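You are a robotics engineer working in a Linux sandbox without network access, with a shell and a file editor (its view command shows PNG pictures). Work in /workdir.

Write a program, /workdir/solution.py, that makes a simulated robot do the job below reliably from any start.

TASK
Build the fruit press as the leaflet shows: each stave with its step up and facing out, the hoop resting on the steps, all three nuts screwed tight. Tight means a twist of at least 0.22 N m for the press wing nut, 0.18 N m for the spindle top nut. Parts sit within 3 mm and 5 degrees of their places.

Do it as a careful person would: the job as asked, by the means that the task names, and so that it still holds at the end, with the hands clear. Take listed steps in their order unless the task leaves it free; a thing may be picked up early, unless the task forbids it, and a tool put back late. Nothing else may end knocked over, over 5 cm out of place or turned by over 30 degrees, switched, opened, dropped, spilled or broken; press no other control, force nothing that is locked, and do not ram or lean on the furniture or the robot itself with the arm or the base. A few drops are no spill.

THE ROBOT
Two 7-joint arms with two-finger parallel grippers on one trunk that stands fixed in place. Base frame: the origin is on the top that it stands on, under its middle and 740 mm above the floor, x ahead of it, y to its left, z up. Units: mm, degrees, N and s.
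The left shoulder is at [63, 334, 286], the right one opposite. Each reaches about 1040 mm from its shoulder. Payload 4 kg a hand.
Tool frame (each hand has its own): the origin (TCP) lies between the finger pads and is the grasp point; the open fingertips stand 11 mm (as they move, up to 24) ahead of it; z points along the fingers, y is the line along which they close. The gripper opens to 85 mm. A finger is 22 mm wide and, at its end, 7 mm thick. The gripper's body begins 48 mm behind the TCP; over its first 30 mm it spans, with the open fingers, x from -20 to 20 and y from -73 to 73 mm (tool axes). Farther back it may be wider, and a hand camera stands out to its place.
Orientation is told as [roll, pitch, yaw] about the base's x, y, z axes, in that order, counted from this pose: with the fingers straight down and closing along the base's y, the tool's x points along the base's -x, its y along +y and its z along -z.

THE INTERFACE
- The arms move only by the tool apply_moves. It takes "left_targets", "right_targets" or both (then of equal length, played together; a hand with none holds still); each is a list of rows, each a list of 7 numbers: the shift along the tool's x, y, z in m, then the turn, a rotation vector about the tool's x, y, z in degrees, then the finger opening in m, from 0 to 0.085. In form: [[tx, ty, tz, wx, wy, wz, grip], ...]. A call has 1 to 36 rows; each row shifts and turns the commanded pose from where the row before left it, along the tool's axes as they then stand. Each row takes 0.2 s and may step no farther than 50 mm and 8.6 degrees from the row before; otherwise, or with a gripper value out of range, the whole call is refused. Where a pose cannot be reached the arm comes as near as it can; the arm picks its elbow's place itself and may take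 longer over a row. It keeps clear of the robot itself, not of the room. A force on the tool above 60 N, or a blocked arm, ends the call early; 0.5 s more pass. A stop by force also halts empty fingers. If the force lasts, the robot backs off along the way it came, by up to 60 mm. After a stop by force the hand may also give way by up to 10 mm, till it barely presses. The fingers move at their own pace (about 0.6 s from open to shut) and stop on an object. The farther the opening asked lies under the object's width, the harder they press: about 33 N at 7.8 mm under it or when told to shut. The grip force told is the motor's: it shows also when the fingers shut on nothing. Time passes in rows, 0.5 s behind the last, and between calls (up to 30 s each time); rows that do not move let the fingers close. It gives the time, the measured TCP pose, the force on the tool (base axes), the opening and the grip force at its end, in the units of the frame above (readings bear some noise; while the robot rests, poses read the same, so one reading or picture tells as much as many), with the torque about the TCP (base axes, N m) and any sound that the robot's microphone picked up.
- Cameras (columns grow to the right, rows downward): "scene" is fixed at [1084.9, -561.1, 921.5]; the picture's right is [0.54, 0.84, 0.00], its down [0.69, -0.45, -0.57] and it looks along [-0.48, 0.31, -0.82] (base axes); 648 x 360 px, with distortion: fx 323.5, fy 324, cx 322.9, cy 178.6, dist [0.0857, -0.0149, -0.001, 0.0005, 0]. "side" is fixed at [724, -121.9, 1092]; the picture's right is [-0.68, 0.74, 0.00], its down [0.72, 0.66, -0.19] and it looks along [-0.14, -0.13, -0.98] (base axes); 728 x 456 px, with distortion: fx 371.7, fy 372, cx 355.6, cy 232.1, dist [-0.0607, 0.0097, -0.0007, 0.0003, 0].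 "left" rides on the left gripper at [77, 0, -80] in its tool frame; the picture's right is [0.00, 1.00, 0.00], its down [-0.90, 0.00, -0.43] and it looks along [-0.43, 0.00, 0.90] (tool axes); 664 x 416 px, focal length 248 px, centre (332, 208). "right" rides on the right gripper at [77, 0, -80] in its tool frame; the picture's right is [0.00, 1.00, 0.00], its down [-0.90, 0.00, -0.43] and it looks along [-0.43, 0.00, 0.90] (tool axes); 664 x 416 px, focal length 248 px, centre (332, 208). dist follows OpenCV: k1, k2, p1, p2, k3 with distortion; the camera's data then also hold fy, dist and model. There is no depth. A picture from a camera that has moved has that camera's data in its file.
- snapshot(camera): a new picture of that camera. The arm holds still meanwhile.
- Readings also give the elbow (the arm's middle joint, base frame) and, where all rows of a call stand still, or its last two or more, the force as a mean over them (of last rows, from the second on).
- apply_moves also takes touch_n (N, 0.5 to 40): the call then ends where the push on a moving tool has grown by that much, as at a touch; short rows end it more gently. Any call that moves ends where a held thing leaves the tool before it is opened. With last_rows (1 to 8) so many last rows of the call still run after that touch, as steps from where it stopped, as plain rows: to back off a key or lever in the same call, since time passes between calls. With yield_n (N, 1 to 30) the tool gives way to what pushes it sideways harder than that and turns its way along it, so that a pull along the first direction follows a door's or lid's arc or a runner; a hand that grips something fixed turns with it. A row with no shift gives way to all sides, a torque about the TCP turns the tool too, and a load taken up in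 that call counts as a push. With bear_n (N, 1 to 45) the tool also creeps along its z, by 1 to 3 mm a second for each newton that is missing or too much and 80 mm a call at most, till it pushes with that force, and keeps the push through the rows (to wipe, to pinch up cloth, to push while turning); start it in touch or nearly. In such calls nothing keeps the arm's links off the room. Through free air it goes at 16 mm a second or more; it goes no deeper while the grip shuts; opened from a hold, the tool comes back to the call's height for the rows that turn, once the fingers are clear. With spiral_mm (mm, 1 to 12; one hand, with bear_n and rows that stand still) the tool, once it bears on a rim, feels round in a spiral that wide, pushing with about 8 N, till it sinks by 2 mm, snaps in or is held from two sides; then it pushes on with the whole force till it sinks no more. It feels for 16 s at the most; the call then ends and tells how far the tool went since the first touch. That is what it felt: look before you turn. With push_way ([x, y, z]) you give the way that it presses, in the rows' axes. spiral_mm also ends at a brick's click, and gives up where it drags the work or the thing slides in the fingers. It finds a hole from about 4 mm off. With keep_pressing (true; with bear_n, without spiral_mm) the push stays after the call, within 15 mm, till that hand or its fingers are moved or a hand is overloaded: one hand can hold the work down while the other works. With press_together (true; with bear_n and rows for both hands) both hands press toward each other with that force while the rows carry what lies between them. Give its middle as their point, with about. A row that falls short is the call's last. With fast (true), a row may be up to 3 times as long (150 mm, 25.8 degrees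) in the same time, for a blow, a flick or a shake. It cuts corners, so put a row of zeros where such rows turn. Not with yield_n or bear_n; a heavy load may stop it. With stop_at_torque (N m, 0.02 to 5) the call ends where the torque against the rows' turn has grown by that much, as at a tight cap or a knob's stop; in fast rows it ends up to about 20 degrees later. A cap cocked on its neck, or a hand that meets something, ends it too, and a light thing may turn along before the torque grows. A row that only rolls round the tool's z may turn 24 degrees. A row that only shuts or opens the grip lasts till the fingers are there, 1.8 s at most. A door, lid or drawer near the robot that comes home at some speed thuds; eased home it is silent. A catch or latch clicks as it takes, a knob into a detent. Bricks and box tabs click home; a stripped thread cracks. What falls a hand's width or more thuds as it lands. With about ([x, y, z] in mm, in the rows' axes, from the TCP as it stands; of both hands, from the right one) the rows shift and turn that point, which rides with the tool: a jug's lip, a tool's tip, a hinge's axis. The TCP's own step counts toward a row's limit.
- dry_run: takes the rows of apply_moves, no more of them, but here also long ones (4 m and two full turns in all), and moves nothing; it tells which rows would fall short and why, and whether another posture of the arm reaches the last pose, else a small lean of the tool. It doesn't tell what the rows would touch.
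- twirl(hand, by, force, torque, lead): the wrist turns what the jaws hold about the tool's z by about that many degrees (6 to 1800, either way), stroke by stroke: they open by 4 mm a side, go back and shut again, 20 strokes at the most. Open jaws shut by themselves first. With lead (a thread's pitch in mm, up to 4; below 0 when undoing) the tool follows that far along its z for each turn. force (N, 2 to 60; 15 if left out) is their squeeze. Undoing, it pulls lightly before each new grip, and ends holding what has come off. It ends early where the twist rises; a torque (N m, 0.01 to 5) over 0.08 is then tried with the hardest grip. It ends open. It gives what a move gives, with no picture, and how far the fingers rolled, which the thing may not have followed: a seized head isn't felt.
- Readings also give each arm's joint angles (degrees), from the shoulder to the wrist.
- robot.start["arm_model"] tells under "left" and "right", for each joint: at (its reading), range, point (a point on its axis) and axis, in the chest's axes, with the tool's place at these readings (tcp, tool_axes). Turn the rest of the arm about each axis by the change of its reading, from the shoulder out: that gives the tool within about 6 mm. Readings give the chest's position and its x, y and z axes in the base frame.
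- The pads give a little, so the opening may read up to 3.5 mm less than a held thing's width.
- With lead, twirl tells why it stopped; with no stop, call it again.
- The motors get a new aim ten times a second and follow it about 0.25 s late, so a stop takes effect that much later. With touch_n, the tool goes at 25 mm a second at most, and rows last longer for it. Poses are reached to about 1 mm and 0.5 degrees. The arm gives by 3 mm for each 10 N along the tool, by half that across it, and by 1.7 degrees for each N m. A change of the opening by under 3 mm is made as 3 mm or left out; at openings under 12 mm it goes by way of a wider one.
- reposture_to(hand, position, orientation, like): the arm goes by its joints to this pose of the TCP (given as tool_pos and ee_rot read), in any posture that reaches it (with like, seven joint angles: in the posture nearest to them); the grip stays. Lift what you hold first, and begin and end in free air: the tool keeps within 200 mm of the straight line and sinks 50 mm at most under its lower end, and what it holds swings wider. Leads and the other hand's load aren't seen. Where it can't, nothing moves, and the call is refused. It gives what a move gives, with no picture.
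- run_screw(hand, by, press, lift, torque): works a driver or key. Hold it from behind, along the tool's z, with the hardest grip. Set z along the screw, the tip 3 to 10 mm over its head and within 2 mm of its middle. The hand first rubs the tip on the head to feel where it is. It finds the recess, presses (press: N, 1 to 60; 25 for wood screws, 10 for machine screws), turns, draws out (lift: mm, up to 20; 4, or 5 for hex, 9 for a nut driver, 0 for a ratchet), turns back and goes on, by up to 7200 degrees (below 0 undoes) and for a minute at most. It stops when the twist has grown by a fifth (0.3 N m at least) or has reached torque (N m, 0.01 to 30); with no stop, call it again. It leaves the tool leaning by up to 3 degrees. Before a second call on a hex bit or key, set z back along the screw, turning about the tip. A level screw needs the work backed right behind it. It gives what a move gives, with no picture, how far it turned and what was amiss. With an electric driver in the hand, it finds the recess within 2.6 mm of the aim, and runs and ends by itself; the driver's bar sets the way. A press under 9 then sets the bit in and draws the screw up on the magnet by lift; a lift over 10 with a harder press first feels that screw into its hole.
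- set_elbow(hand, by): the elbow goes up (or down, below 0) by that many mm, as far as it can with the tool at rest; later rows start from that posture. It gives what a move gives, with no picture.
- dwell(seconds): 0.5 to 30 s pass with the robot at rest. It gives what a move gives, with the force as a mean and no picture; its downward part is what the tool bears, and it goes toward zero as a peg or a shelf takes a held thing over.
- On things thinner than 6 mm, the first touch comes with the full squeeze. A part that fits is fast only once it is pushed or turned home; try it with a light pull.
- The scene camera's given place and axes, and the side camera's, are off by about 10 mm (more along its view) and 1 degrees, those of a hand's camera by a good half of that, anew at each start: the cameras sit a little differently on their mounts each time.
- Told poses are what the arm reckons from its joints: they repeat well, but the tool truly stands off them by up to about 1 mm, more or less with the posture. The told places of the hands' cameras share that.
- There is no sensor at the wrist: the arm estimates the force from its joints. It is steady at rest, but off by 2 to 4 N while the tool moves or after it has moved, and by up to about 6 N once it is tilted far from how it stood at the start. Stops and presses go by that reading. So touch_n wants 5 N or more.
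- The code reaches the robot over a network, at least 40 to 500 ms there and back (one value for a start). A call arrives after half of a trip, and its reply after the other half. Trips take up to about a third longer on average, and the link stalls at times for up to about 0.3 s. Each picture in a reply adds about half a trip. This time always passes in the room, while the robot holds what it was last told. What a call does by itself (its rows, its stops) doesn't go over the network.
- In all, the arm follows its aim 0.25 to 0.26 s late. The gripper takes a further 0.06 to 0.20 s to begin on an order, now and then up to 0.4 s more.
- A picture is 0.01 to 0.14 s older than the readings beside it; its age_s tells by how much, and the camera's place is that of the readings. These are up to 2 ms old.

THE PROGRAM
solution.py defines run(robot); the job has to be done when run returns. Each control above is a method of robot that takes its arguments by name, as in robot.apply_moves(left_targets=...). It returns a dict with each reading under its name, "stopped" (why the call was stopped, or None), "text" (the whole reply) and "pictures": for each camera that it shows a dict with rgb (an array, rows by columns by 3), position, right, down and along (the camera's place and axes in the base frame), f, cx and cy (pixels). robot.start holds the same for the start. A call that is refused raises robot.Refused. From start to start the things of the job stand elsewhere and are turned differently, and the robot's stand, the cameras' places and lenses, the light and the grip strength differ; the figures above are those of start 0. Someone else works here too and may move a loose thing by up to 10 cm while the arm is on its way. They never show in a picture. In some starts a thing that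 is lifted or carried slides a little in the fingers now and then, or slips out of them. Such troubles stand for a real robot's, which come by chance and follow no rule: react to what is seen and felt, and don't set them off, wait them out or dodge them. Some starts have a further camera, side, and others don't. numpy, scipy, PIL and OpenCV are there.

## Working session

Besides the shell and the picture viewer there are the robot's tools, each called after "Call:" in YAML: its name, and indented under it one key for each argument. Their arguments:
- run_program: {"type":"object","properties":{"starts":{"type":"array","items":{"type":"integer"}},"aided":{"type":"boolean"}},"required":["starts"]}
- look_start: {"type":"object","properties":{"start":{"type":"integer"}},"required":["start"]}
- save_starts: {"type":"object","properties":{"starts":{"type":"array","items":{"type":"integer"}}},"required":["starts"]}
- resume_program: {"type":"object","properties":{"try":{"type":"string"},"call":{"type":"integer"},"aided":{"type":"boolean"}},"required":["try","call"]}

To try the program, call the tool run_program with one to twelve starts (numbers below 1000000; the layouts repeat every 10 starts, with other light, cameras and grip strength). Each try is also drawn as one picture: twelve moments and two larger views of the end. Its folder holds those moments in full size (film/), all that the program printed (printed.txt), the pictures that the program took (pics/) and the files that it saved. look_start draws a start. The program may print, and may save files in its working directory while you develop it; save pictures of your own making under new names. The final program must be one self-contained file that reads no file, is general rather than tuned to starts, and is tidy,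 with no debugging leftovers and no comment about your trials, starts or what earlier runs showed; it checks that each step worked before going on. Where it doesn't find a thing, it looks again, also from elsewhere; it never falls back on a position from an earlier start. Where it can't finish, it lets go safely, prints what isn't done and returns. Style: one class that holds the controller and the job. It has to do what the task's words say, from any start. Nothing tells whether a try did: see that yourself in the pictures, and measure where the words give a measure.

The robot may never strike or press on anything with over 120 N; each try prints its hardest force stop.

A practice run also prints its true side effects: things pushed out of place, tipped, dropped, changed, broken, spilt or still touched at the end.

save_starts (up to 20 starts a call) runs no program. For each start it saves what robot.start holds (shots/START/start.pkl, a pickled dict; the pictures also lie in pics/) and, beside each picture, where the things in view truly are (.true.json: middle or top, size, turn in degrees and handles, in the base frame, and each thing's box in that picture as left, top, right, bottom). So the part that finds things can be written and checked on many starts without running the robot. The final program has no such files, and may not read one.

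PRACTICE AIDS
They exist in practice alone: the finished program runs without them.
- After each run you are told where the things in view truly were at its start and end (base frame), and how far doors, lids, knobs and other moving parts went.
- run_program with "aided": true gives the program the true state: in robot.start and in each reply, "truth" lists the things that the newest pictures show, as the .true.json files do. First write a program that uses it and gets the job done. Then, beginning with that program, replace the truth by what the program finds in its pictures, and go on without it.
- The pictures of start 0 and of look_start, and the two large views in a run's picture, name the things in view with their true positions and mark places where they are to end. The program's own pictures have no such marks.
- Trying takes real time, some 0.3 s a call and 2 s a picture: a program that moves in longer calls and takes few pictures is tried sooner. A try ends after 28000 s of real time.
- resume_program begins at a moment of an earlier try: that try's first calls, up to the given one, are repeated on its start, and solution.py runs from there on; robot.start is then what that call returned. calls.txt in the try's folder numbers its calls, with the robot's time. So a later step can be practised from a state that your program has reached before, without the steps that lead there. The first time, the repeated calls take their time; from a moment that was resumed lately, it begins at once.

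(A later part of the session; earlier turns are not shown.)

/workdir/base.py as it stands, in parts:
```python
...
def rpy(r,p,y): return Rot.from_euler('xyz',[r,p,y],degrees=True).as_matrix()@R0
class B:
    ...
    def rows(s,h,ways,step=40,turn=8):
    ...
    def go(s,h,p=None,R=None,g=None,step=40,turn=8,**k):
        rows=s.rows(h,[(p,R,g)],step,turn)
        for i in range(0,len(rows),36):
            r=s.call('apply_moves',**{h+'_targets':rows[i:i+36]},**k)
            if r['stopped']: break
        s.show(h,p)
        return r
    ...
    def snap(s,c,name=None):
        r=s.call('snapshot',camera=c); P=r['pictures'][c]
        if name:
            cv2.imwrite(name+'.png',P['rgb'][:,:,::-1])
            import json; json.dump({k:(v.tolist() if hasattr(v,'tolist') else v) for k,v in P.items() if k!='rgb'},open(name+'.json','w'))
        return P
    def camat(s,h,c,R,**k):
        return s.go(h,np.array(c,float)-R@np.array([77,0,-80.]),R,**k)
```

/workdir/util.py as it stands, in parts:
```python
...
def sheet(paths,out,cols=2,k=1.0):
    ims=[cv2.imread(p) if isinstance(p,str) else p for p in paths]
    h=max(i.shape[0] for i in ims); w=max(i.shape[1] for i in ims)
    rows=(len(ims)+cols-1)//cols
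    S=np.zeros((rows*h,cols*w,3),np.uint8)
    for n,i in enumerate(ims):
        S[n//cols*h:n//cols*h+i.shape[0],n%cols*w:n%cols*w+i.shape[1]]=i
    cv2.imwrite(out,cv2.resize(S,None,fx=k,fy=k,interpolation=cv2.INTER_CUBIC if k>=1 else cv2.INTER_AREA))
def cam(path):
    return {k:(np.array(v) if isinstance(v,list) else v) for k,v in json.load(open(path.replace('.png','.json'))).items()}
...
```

Call:
run_program:
  starts: [0]

```text
start 0: the program ran to its end; ended at 28 s after 17 calls; force stops 0; side effects: none; picture: runs/002_start0/film.png
truly, at the start (base frame, mm): fruit press base middle [559.0, -186.0, 102.0], turned 5.0 degrees; slotted foot ring middle [828.0, -163.0, 17.0], turned 3.0 degrees; oak press stave middle [161.0, -260.0, 59.0], turned 0.0 degrees; oak press stave middle [213.0, -260.0, 59.0], turned 0.0 degrees; oak press stave middle [265.0, -260.0, 59.0], turned 0.0 degrees; oak press stave middle [317.0, -260.0, 59.0], turned 0.0 degrees; oak press stave middle [369.0, -260.0, 59.0], turned 0.0 degrees; oak press stave middle [161.0, -190.0, 59.0], turned 0.0 degrees; oak press stave middle [213.0, -190.0, 59.0], turned 0.0 degrees; oak press stave middle [265.0, -190.0, 59.0], turned 0.0 degrees; oak press stave middle [317.0, -190.0, 59.0], turned 0.0 degrees; oak press stave middle [369.0, -190.0, 59.0], turned 0.0 degrees; press basket hoop middle [776.0, -316.0, 21.0], turned 3.0 degrees; pressing plunger middle [931.0, -268.0, 54.0], turned 3.0 degrees; press beam with spindle middle [265.0, -118.0, 75.0], turned 0.0 degrees; press turning bar middle [265.0, -335.0, 24.0], turned 0.0 degrees
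truly, at the end (base frame, mm): fruit press base middle [559.0, -186.0, 102.0], turned 5.0 degrees; slotted foot ring middle [828.0, -163.0, 17.0], turned 3.0 degrees; oak press stave middle [161.0, -260.0, 59.0], turned 0.0 degrees; oak press stave middle [213.0, -260.0, 59.0], turned 0.0 degrees; oak press stave middle [265.0, -260.0, 59.0], turned 0.0 degrees; oak press stave middle [317.0, -260.0, 59.0], turned 0.0 degrees; oak press stave middle [369.0, -260.0, 59.0], turned 0.0 degrees; oak press stave middle [161.0, -190.0, 59.0], turned 0.0 degrees; oak press stave middle [213.0, -190.0, 59.0], turned 0.0 degrees; oak press stave middle [265.0, -190.0, 59.0], turned 0.0 degrees; oak press stave middle [317.0, -190.0, 59.0], turned 0.0 degrees; oak press stave middle [369.0, -190.0, 59.0], turned 0.0 degrees; press basket hoop middle [776.0, -316.0, 21.0], turned 3.0 degrees; pressing plunger middle [931.0, -268.0, 54.0], turned 3.0 degrees; press beam with spindle middle [265.0, -118.0, 75.0], turned 0.0 degrees; press turning bar middle [265.0, -335.0, 24.0], turned 0.0 degrees
]
right hand out of reach, approached as far as the arm can: row 10 (row 10: joint 6, 7 at its end (1 is at the shoulder); short by 37.0 mm and 0.0 degrees)
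right joints allow a turn about the tool's z of: [0.0, -350.0]
chest position: [0.1, -0.0, 285.8]
chest axes: [[1.0, 0.0, 0.0], [0.0, 1.0, 0.0], [0.0, 0.0, 1.0]]
dict_keys(['stopped', 'text', 'clock', 'left_tool_pos', 'left_ee_rot', 'left_wrist_force', 'left_ft_torque', 'left_finger_gap', 'left_finger_force', 'left_joint angles', 'left_elbow', 'right_tool_pos', 'right_ee_rot', 'right_wrist_force', 'right_ft_torque', 'right_finger_gap', 'right_finger_force', 'right_joint angles', 'right_elbow', 'right hand out of reach, approached as far as the arm can', "right joints allow a turn about the tool's z of", 'chest position', 'chest axes', 'pictures'])
t 5.3 right want [ 800. -250.  380.] at [710.4, -307.1, 373.1] [5.3, -8.2, 23.6] F [-0.6, -0.8, -0.4] T [0.17, -0.24, 0.07] gap 85.3 0.0 J [-1.0, 56.0, 33.5, 3.2, -41.8, 115.9, -157.5] []
t 8.3 right want [805.  -88.3 258.2] at [761.2, -184.5, 308.5] [5.7, -22.3, 59.0] F [0.2, -0.2, -0.6] T [0.15, -0.11, 0.0] gap 85.3 0.1 J [3.1, 64.0, 30.7, 2.0, -52.8, 105.4, -129.6] []
t 11.9 right want [695.    9.9 256.5] at [694.0, 10.2, 257.5] [0.0, -32.1, 90.1] F [-2.1, 0.5, 0.5] T [-0.03, -0.38, -0.24] gap 85.3 0.0 J [22.1, 55.3, 23.3, 37.4, -50.8, 85.5, -96.7] []
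t 14.8 right want [805.    9.9 256.5] at [736.6, 9.0, 256.7] [-0.4, -32.1, 90.2] F [-0.1, 0.1, 0.8] T [-0.02, -0.03, -0.09] gap 85.3 0.0 J [14.8, 70.3, 23.6, 2.0, -54.6, 97.6, -111.0] []
t 17.2 right want [915.    9.9 256.5] at [738.0, 8.9, 256.9] [-0.6, -32.1, 90.2] F [-0.1, 0.3, 0.6] T [0.06, 0.02, -0.07] gap 85.3 0.1 J [14.8, 70.3, 24.2, 2.0, -55.1, 97.4, -111.0] []
t 20.0 right want [695.  -31.7 188.5] at [694.7, -31.4, 187.7] [-0.2, -32.1, 89.9] F [-0.7, 0.2, 1.0] T [-0.05, -0.24, -0.1] gap 85.3 0.1 J [20.5, 55.4, 23.3, 50.6, -52.5, 77.7, -84.9] []
t 22.7 right want [805.  -31.7 188.5] at [764.8, -31.8, 187.4] [0.0, -32.2, 89.9] F [-2.9, 0.4, 1.3] T [-0.03, -0.52, -0.21] gap 85.3 0.1 J [11.1, 75.9, 24.7, 2.2, -56.2, 94.8, -105.1] []
t 25.1 right want [915.  -31.7 188.5] at [766.0, -31.7, 188.1] [-0.3, -32.3, 90.0] F [-3.3, 0.9, 1.2] T [-0.1, -0.55, -0.27] gap 85.3 0.1 J [10.9, 76.2, 24.7, 1.3, -56.3, 94.9, -105.4] []
t 27.5 right want [ 805.  -122.3  279. ] at [767.4, -39.6, 195.4] [-0.6, -32.3, 89.9] F [-2.6, 0.8, 0.0] T [0.1, -0.41, -0.25] gap 85.3 0.0 J [10.5, 75.3, 25.7, 2.2, -57.3, 95.1, -104.9] []
```

```bash
cd /workdir; ls runs/002_start0 runs/002_start0/*/; head -c 2500 runs/002_start0/printed.txt; cat runs/002_start0/calls.txt | cut -c1-200
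```

```text
runs/002_start0:
calls.txt
film
film.png
leaf_00.json
leaf_00.png
leaf_01.json
leaf_01.png
leaf_02.json
leaf_02.png
leaf_10.json
leaf_10.png
leaf_11.json
leaf_11.png
leaf_12.json
leaf_12.png
leaf_all.json
leaf_all.png
pics
printed.txt
solution.py

runs/002_start0/film/:
00_0s.png
01_0s.png
02_5s.png
03_5s.png
04_12s.png
05_12s.png
06_17s.png
07_17s.png
08_23s.png
09_23s.png
10_28s.png
11_28s.png

runs/002_start0/pics/:
000_left.json
000_left.png
000_right.json
000_right.png
000_scene.json
000_scene.png
000_side.json
000_side.png
005_right.json
005_right.png
008_right.json
008_right.png
010_right.json
010_right.png
013_right.json
013_right.png
015_right.json
015_right.png
018_right.json
018_right.png
020_right.json
020_right.png
/workdir/runs/002_start0
t 3.6 right want [ 700. -300.  380.] at [677.4, -328.0, 371.3] [0.2, -0.1, -0.1] F [-1.2, -1.2, -0.9] T [0.29, -0.25, 0.04] gap 85.3 0.1 J [4.0, 52.9, 40.9, 11.5, -36.6, 118.0, -175.7] []
clock: 3.6
left_tool_pos: [460.0, -4.4, 372.2]
left_ee_rot: [0.0, 0.0, 0.0]
left_wrist_force: [-0.1, -0.2, -0.1]
left_ft_torque: [-0.02, 0.04, -0.09]
left_finger_gap: 85.3
left_finger_force: 0.1
left_joint angles: [38.7, 29.7, -2.1, 54.7, 1.1, 95.5, 139.5]
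left_elbow: [226.0, 204.0, 650.9]
right_tool_pos: [677.4, -328.0, 371.3]
right_ee_rot: [0.2, -0.1, -0.1]
right_wrist_force: [-1.2, -1.2, -0.9]
right_ft_torque: [0.29, -0.25, 0.04]
right_finger_gap: 85.3
right_finger_force: 0.1
right_joint angles: [4.0, 52.9, 40.9, 11.5, -36.6, 118.0, -175.7]
right_elbow: [398.1, -313.1, 536.1]
right hand out of reach, approached as far as the arm can: row 10 (row 10: joint 6, 7 at its end (1 is at the shoulder); short by 37.0 mm and 0.0 degrees)
right joints allow a turn about the tool's z of: [0.0, -350.0]
chest position: [0.1, -0.0, 285.8]
chest axes: [[1.0, 0.0, 0.0], [0.0, 1.0, 0.0], [0.0, 0.0, 1.0]]
dict_keys(['stopped', 'text', 'clock', 'left_tool_pos', 'left_ee_rot', 'left_wrist_force', 'left_ft_torque', 'left_finger_gap', 'left_finger_force', 'left_joint angles', 'left_elbow', 'right_tool_pos', 'right_ee_rot', 'right_wrist_force', 'right_ft_torque', 'right_finger_gap', 'right_finger_force', 'right_joint angles', 'right_elbow', 'right hand out of reach, approached as far as the arm can', "right joints allow a turn about the tool's z of", 'chest position', 'chest axes', 'pictures'])
t 5.3 right want [ 800. -250.  380.] at [710.4, -307.1, 373.1] [5.3, -8.2, 23.6] F [-0.6, -0.8, -0.4] T [0.17, -0.24, 0.07] gap 85.3 0.0 J [-1.0, 56.0, 33.5, 3.2, -41.8, 115.9, -157.5] []
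t 8.3 right want [805.  -88.3 258.2] at [761.2, -184.5, 308.5] [5.7, -22.3, 59.0] F [0.2, -0.2, -0.6] T [0.15, -0.11, 0.0] gap 85.3 0.1 J [3.1, 64.0, 30.7, 2.0, -52.8, 105.4, -129.6] []
t 11.9 right want [695.    9.9 256.5] at [694.0, 10.2, 257.5] [0.0, -32.1, 90.1] F [-2.1, 0.5, 0.5] T [-0.03, -0.38, -0.24] gap 85.3 0.0 J [22.1, 55.3, 23.3, 37.4, -50.8, 85.5, -96.7] []
t 14.8 right want [805.    9.9 256.5] at [736.6, 9.0, 256.7] [-0.4, -32.1, 90.2] F [-0.1, 0.1, 0.8] T [-0.02, -0.03, -0.09] gap 85.3 0.0 J [14.8, 70.3, 23.6, 2.0, -54.6, 97.6, -111.0] []
t 17.2 right want [915.    9.9 256.5] at [738.0, 8.9, 256.9] [-0.6, -32.1, 90.2] F [-0.1, 0.3, 0.6] T [0.06, 0.02, -0.07] gap 85.3 0.1 J [14.81 3.6 s apply_moves
2 5.3 s apply_moves
3 8.3 s apply_moves
4 8.8 s snapshot
5 11.9 s apply_moves
6 12.3 s snapshot
7 14.8 s apply_moves
8 15.3 s snapshot
9 17.2 s apply_moves
10 17.6 s snapshot
11 20.0 s apply_moves
12 20.4 s snapshot
13 22.7 s apply_moves
14 23.1 s snapshot
15 25.1 s apply_moves
16 25.4 s snapshot
17 27.5 s apply_moves
```

```bash
cd /workdir; python3 -c "
from util import *
d='runs/002_start0/'
sheet([d+'leaf_all.png',d+'leaf_00.png',d+'leaf_10.png',d+'leaf_11.png'],'v/a.png',2,1.5)
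"
```

```text
(no output)
```

View /workdir/v/a.png

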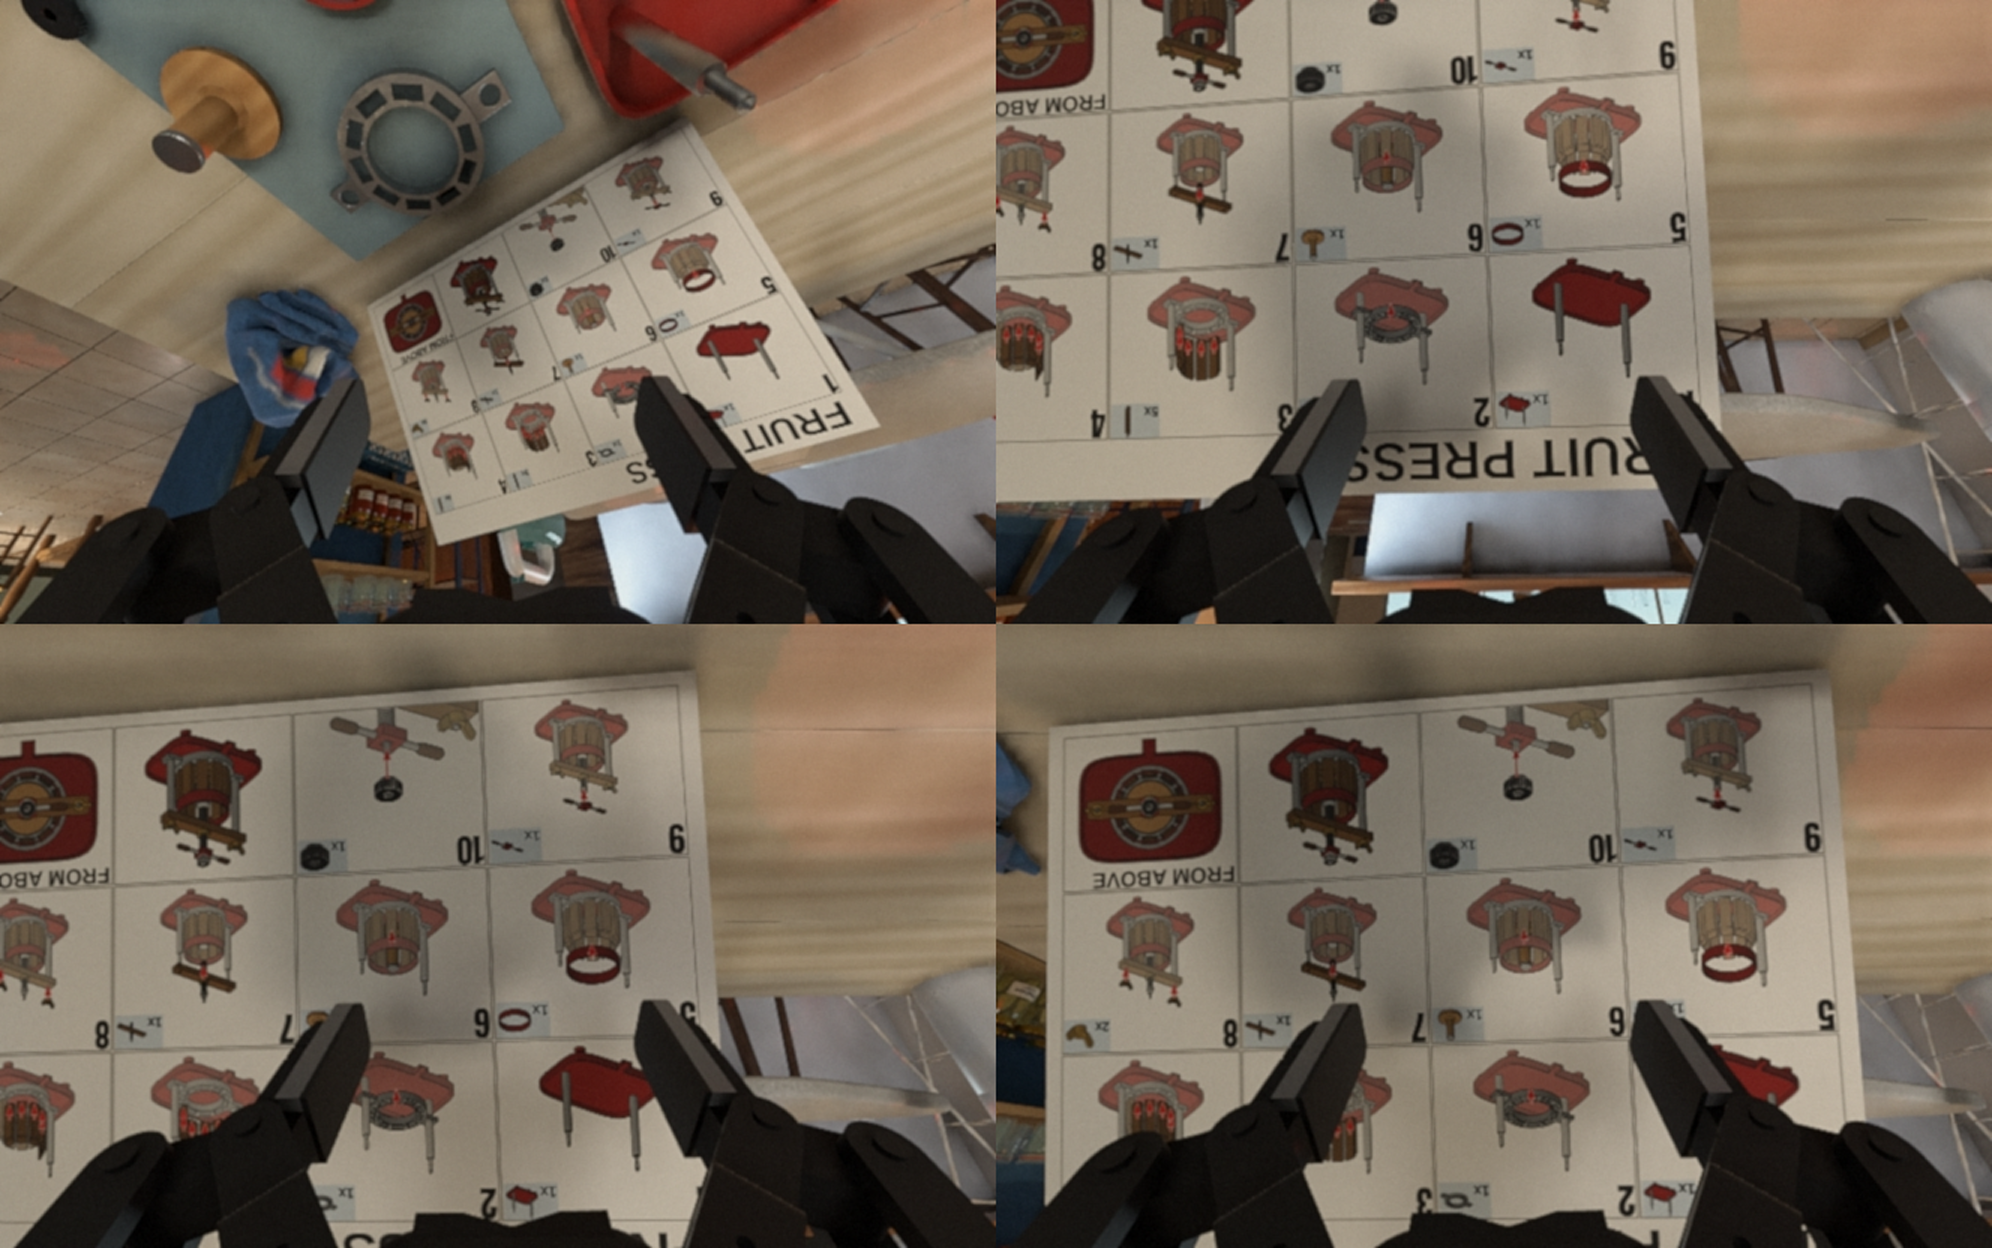

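```bash
cd /workdir; python3 -c "
from util import *
d='runs/002_start0/'
a=cv2.imread(d+'leaf_11.png')[30:290,20:580][::-1,::-1]
b=cv2.imread(d+'leaf_00.png')[60:300,0:480][::-1,::-1]
sheet([a,b],'v/a.png',1,3.4)
"
```

```text
(no output)
```

View /workdir/v/a.png

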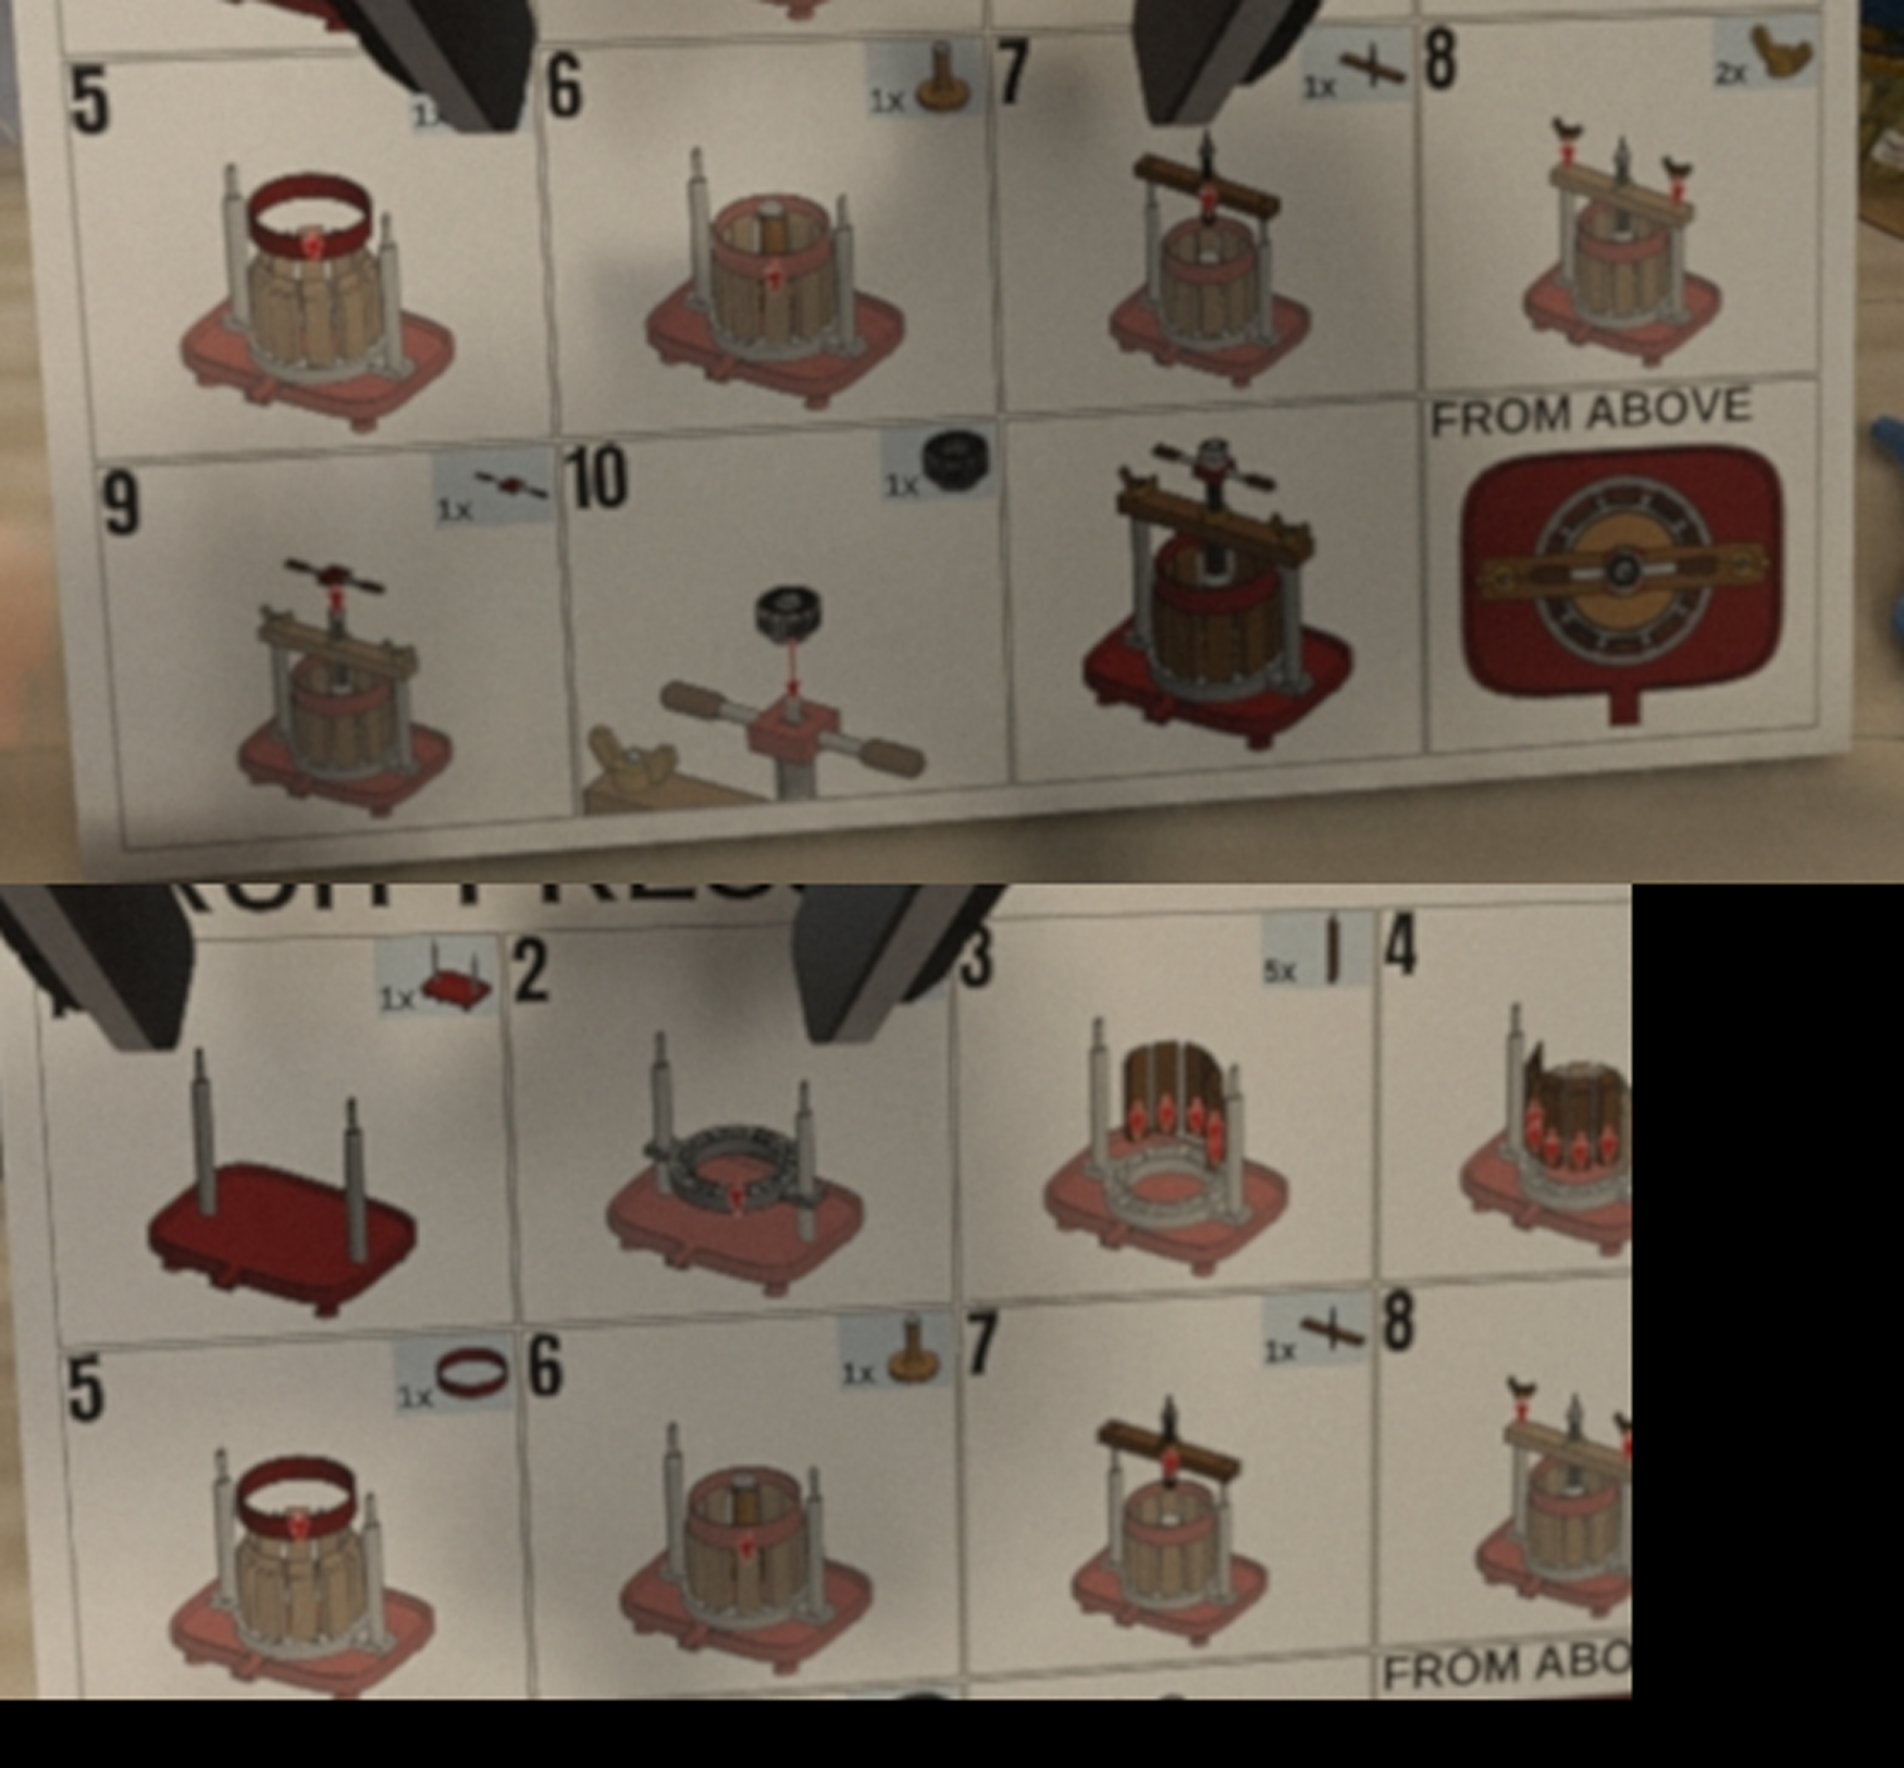

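```bash
cd /workdir; cat > kin.py <<'E'
import numpy as np, pickle
from scipy.spatial.transform import Rotation as Rot
from base import rpy
class Arm:
    def __init__(s,start,h):
        m=start['arm_model'][h]; c=np.array(start['chest position'])
        s.at=np.array(m['at']); s.lim=np.array(m['range']); s.pt=np.array(m['point'])+c
        s.ax=np.array(m['axis']); s.ax/=np.linalg.norm(s.ax,axis=1)[:,None]
        s.tcp=np.array(m['tcp'])+c; s.R=np.array(m['tool_axes']).T
    def fk(s,q):
        R=np.eye(3); t=np.zeros(3); P=[];A=[]
        for i in range(7):
            P.append(R@s.pt[i]+t); A.append(R@s.ax[i])
            Q=Rot.from_rotvec(s.ax[i]*(q[i]-s.at[i]),degrees=True).as_matrix()
            t=t+R@(s.pt[i]-Q@s.pt[i]); R=R@Q
        return R@s.tcp+t,R@s.R,np.array(P),np.array(A)
if __name__=='__main__':
    np.set_printoptions(precision=2,suppress=True,linewidth=160)
    st=pickle.load(open('shots/0/start.pkl','rb'))
    a=Arm(st,'right')
    for q in [[4.0, 52.9, 40.9, 11.5, -36.6, 118.0, -175.7],[22.1, 55.3, 23.3, 37.4, -50.8, 85.5, -96.7],[20.5, 55.4, 23.3, 50.6, -52.5, 77.7, -84.9],[0]*7]:
        p,R,P,A=a.fk(q); print(p,Rot.from_matrix(R@np.diag([-1,1,-1])).as_euler('xyz',degrees=True))
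    print(P);print(A);print(R)
    p,R,P,A=Arm(st,'left').fk([0]*7);print(p,P,A,R,sep='\n')
E
python3 kin.py; python3 -c "
from util import *
ims=[]
for s in range(10):
    c=cam(f'shots/{s}/pics/000_side.png'); im=cv2.imread(f'shots/{s}/pics/000_side.png')
    t=json.load(open(f'shots/{s}/pics/000_scene.true.json'))['things']
    ctr=np.mean([x['centre'] for x in t if 'stave' in x['name']],0); yaw=np.radians(t[2]['yaw'])
    u,v=np.meshgrid(np.linspace(-290,290,580),np.linspace(230,-250,480))
    X=np.stack([ctr[0]+u*np.cos(yaw)-v*np.sin(yaw),ctr[1]+u*np.sin(yaw)+v*np.cos(yaw),0*u+10],-1)-c['position']
    x=X@c['right']/(X@c['along']);y=X@c['down']/(X@c['along']);r=x*x+y*y;k=1+c['dist'][0]*r+c['dist'][1]*r*r
    ims.append(cv2.remap(im,(x*k*c['f']+c['cx']).astype('f4'),(y*k*c['fy']+c['cy']).astype('f4'),cv2.INTER_CUBIC))
sheet(ims,'v/a.png',4,.85)
"
```

```text
[ 677.17 -328.39  371.53] [ 0.26 -0.11 -0.06]
[693.59  10.6  257.09] [  0.11 -32.06  90.08]
[694.54 -30.73 188.49] [ -0.19 -32.18  89.98]
[  60.01 -328.64 1330.43] [180.    -0.     0.01]
[[  60.1  -330.    157.5 ]
 [  60.12 -335.41  285.8 ]
 [  60.07 -341.75  496.22]
 [  60.07 -335.35  706.59]
 [  60.04 -328.98  915.03]
 [  60.06 -328.83 1020.93]
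 [  60.03 -328.66 1188.43]]
[[ 0.  0.  1.]
 [-0.  1.  0.]
 [ 0.  0. -1.]
 [-0.  1.  0.]
 [-0. -0. -1.]
 [-0.  1. -0.]
 [ 0. -0. -1.]]
[[-1.  0. -0.]
 [-0. -1.  0.]
 [-0.  0.  1.]]
[  60.07  328.63 1330.45]
[[  60.1   330.    157.5 ]
 [  60.12  335.4   285.8 ]
 [  60.06  341.79  496.2 ]
 [  60.08  335.38  706.62]
 [  60.06  328.97  915.  ]
 [  60.06  328.77 1020.95]
 [  60.08  328.62 1188.45]]
[[ 0.  0. -1.]
 [-0.  1.  0.]
 [-0.  0.  1.]
 [-0.  1.  0.]
 [-0. -0.  1.]
 [-0.  1.  0.]
 [-0.  0.  1.]]
[[-1.  0. -0.]
 [-0. -1.  0.]
 [-0.  0.  1.]]
```

View /workdir/v/a.png

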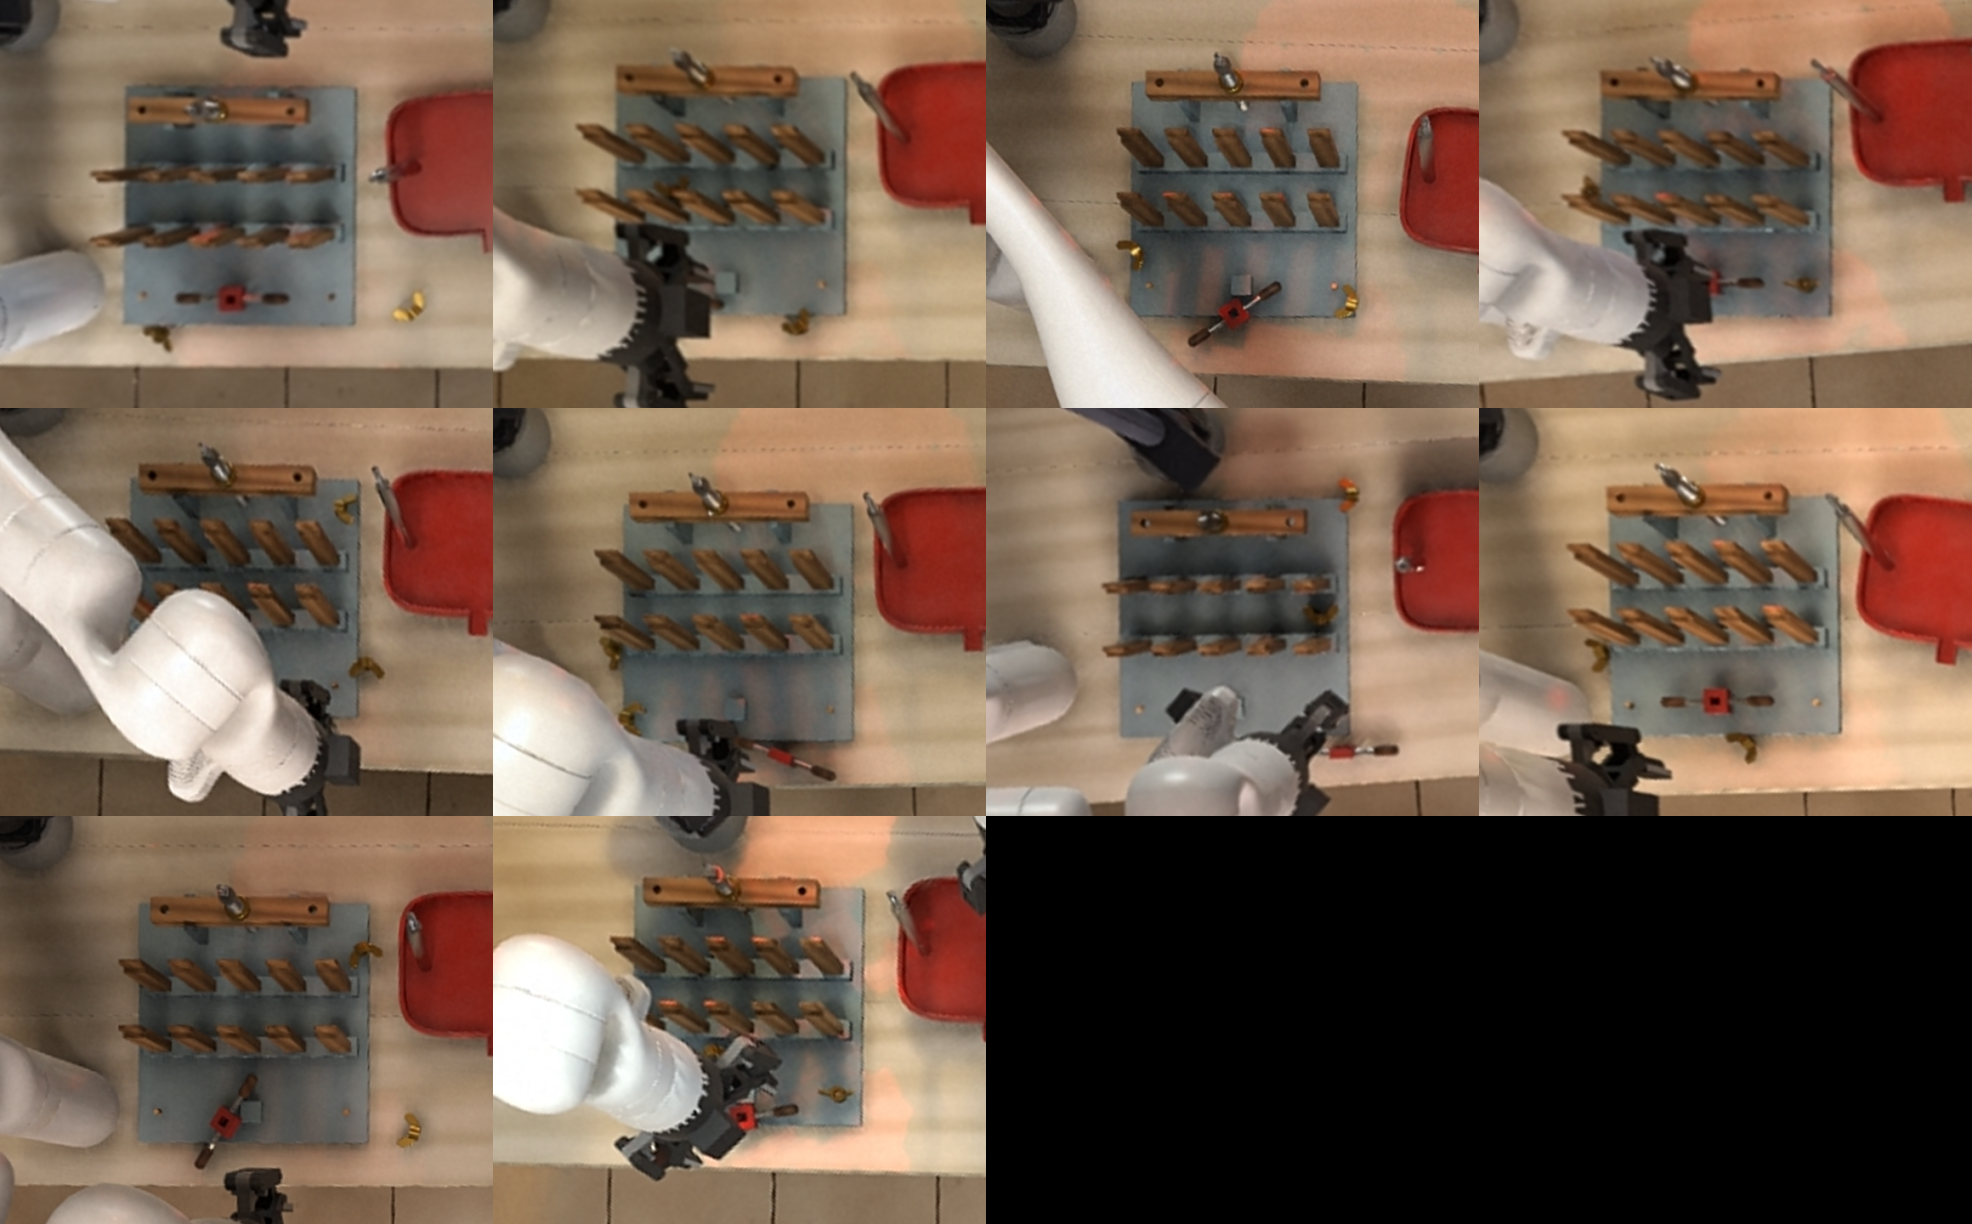

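```bash
cd /workdir; cat >> base.py <<'E'
def tilt(az,t,yaw):
    """tool leaning by t so that it points toward azimuth az"""
    a=np.radians(az); return Rot.from_rotvec(np.array([np.sin(a),-np.cos(a),0])*t,degrees=True).as_matrix()@rpy(0,0,yaw)
E
cat > solution.py <<'E'
import sys; sys.path.insert(0,'/workdir')
from base import *
def run(robot):
    b=B(robot); h='right'
    r=robot.dry_run(right_targets=b.rows(h,[([300,-300,250],rpy(0,0,90),None)],step=400,turn=90)); print(r)
    r=robot.dry_run(right_targets=b.rows(h,[([900,-300,250],rpy(0,0,90),None)],step=400,turn=90)); print(r)
    b.go('left',[400,250,350],rpy(0,0,0))
    b.go(h,[450,-450,300],rpy(0,0,90))
    n=[0]
    def shot(c,R,name):
        b.camat(h,c,R); b.snap(h,name)
    shot([370,-400,300],rpy(0,0,90),'r0')
    shot([370,-380,190],rpy(0,0,90),'r1')
    shot([369,-345,140],tilt(90,30,90),'r2')
    shot([420,-400,250],rpy(0,0,135),'r3')
    shot([460,-300,300],rpy(0,0,180),'r4')
    shot([455,-345,115],rpy(0,0,180),'r5')
    shot([320,-350,135],rpy(0,0,180),'r6')
    shot([400,-330,300],rpy(0,0,180),'r7')
    shot([400,-225,210],rpy(0,0,180),'r8')
    shot([400,-118,250],rpy(0,0,180),'r9')
    shot([400,-118,330],rpy(0,0,180),'r10')
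    shot([330,-20,300],rpy(0,0,270),'r11')
    shot([330,30,170],tilt(-90,25,270),'r12')
    shot([400,-50,360],rpy(0,0,270),'r13')
    shot([560,-100,360],rpy(0,0,270),'r14')
    shot([680,-186,360],rpy(0,0,180),'r15')
    shot([560,-330,360],rpy(0,0,90),'r16')
    shot([560,-400,230],tilt(90,25,90),'r17')
    shot([560,-400,360],rpy(0,0,90),'r18')
    shot([830,-330,330],tilt(0,25,180),'r19')
    shot([830,-180,250],tilt(0,25,180),'r20')
    shot([840,-316,150],tilt(0,25,180),'r21')
    shot([900,-370,160],tilt(0,55,180),'r22')
    shot([920,-372,130],tilt(0,55,180),'r23')
    shot([800,-370,300],tilt(0,25,180),'r24')
E
```

```text
(no output)
```

Call:
run_program:
  starts: [0]

```text
start 0: the program ran to its end; ended at 78 s after 54 calls; force stops 0; side effects: none; picture: runs/003_start0/film.png
truly, at the start (base frame, mm): fruit press base middle [559.0, -186.0, 102.0], turned 5.0 degrees; slotted foot ring middle [828.0, -163.0, 17.0], turned 3.0 degrees; oak press stave middle [161.0, -260.0, 59.0], turned 0.0 degrees; oak press stave middle [213.0, -260.0, 59.0], turned 0.0 degrees; oak press stave middle [265.0, -260.0, 59.0], turned 0.0 degrees; oak press stave middle [317.0, -260.0, 59.0], turned 0.0 degrees; oak press stave middle [369.0, -260.0, 59.0], turned 0.0 degrees; oak press stave middle [161.0, -190.0, 59.0], turned 0.0 degrees; oak press stave middle [213.0, -190.0, 59.0], turned 0.0 degrees; oak press stave middle [265.0, -190.0, 59.0], turned 0.0 degrees; oak press stave middle [317.0, -190.0, 59.0], turned 0.0 degrees; oak press stave middle [369.0, -190.0, 59.0], turned 0.0 degrees; press basket hoop middle [776.0, -316.0, 21.0], turned 3.0 degrees; pressing plunger middle [931.0, -268.0, 54.0], turned 3.0 degrees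; press beam with spindle middle [265.0, -118.0, 75.0], turned 0.0 degrees; press turning bar middle [265.0, -335.0, 24.0], turned 0.0 degrees
truly, at the end (base frame, mm): fruit press base middle [559.0, -186.0, 102.0], turned 5.0 degrees; slotted foot ring middle [828.0, -163.0, 17.0], turned 3.0 degrees; oak press stave middle [163.0, -246.0, 59.0], turned 3.0 degrees; oak press stave middle [215.0, -243.0, 59.0], turned 3.0 degrees; oak press stave middle [267.0, -240.0, 59.0], turned 3.0 degrees; oak press stave middle [318.0, -231.0, 59.0], turned 3.0 degrees; oak press stave middle [370.0, -228.0, 59.0], turned 3.0 degrees; oak press stave middle [159.0, -176.0, 59.0], turned 3.0 degrees; oak press stave middle [211.0, -173.0, 59.0], turned 3.0 degrees; oak press stave middle [263.0, -170.0, 59.0], turned 3.0 degrees; oak press stave middle [314.0, -162.0, 59.0], turned 3.0 degrees; oak press stave middle [366.0, -158.0, 59.0], turned 3.0 degrees; press basket hoop middle [848.0, -363.0, 21.0], turned 11.0 degrees; pressing plunger middle [932.0, -268.0, 54.0], turned 3.0 degrees; press beam with spindle middle [259.0, -99.0, 75.0], turned 3.0 degrees; press turning bar middle [270.0, -315.0, 24.0], turned 3.0 degrees
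, -86.4, 108.2, 41.9, 73.8, 3.7] []
t 41.2 right want [330.  -73.6 130. ] at [330.1, -73.4, 130.4] [0.1, -25.0, -90.2] F [0.4, -1.5, -0.2] T [0.21, 0.03, 0.12] gap 85.3 0.1 J [20.4, 52.5, -61.6, 96.7, 47.9, 88.4, -7.2] []
t 44.0 right want [ 400. -127.  280.] at [400.3, -126.9, 280.3] [-0.2, 0.1, -89.9] F [-0.3, -0.5, -0.5] T [0.25, -0.07, -0.16] gap 85.3 0.0 J [-18.9, 39.3, -86.4, 94.1, 39.2, 84.5, 19.2] []
t 46.7 right want [ 560. -177.  280.] at [560.3, -177.3, 279.0] [-0.3, 0.0, -89.9] F [-2.0, -1.0, 0.7] T [0.23, -0.25, 0.01] gap 85.3 0.0 J [-14.9, 50.8, -78.2, 68.3, 49.3, 95.1, 39.2] []
t 50.6 right want [ 603. -186.  280.] at [602.4, -185.9, 281.7] [0.0, 0.3, 179.8] F [-0.8, 0.1, 0.1] T [-0.12, -0.19, 0.04] gap 85.3 0.1 J [-8.4, 46.1, -57.0, 59.1, 37.4, 90.8, -37.9] []
t 54.5 right want [ 560. -253.  280.] at [560.2, -253.2, 280.5] [-0.3, 0.0, 89.9] F [0.2, 1.5, 0.4] T [-0.14, 0.05, 0.08] gap 85.3 0.0 J [-13.9, 33.6, -40.7, 73.3, 21.5, 80.4, -115.4] []
t 56.9 right want [ 560.  -296.4  190. ] at [559.8, -295.7, 190.8] [0.1, -24.9, 90.3] F [-1.3, 1.1, 1.6] T [-0.07, -0.28, -0.05] gap 85.3 0.0 J [-38.2, 44.4, -49.3, 84.7, 8.1, 62.6, -94.8] []
t 59.3 right want [ 560. -323.  280.] at [559.8, -324.0, 279.3] [0.1, -0.2, 89.9] F [-0.6, 0.4, -1.1] T [-0.03, -0.13, -0.07] gap 85.3 0.0 J [-22.6, 33.1, -41.0, 74.4, 21.1, 80.2, -107.3] []
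t 63.2 right want [ 794. -330.  225.] at [794.9, -330.4, 223.7] [0.4, 24.9, -179.6] F [-0.4, 0.8, -2.1] T [-0.06, -0.19, 0.09] gap 85.3 0.0 J [-19.9, 54.5, -52.3, 57.5, 51.1, 61.0, -25.3] []
t 65.8 right want [ 794. -180.  145.] at [795.2, -179.8, 146.3] [0.0, 25.2, 179.7] F [0.3, 0.9, -2.0] T [-0.08, -0.09, 0.08] gap 85.3 0.0 J [-4.1, 59.7, -46.5, 59.2, 58.1, 55.9, -43.8] []
t 68.3 right want [ 804. -316.   45.] at [804.0, -312.5, 47.0] [-0.7, 25.3, 179.8] F [-0.6, 3.6, 1.5] T [0.09, -0.24, -0.09] gap 85.3 1.0 J [-17.9, 66.3, -45.1, 66.6, 62.7, 42.6, -38.5] []
t 72.1 right want [ 921.4 -370.    51. ] at [920.6, -371.6, 48.2] [0.6, 54.4, -179.5] F [-0.5, 1.3, -2.7] T [0.01, -0.39, -0.05] gap 85.3 0.1 J [-19.7, 72.9, -35.7, 66.8, 130.7, 18.2, -99.7] []
t 74.0 right want [ 941.4 -372.    21. ] at [941.4, -373.3, 22.5] [-0.3, 55.1, 179.7] F [1.0, 0.5, 0.9] T [0.07, -0.14, -0.13] gap 85.3 0.1 J [-18.5, 77.6, -35.7, 60.4, 131.5, 16.4, -98.8] []
t 77.7 right want [ 764. -370.  195.] at [763.4, -368.9, 193.4] [-0.1, 25.3, 179.8] F [0.6, 0.4, -2.5] T [0.13, -0.2, 0.07] gap 85.3 0.0 J [17.5, 47.1, 43.5, 71.8, 134.3, -50.7, -147.8] []
```

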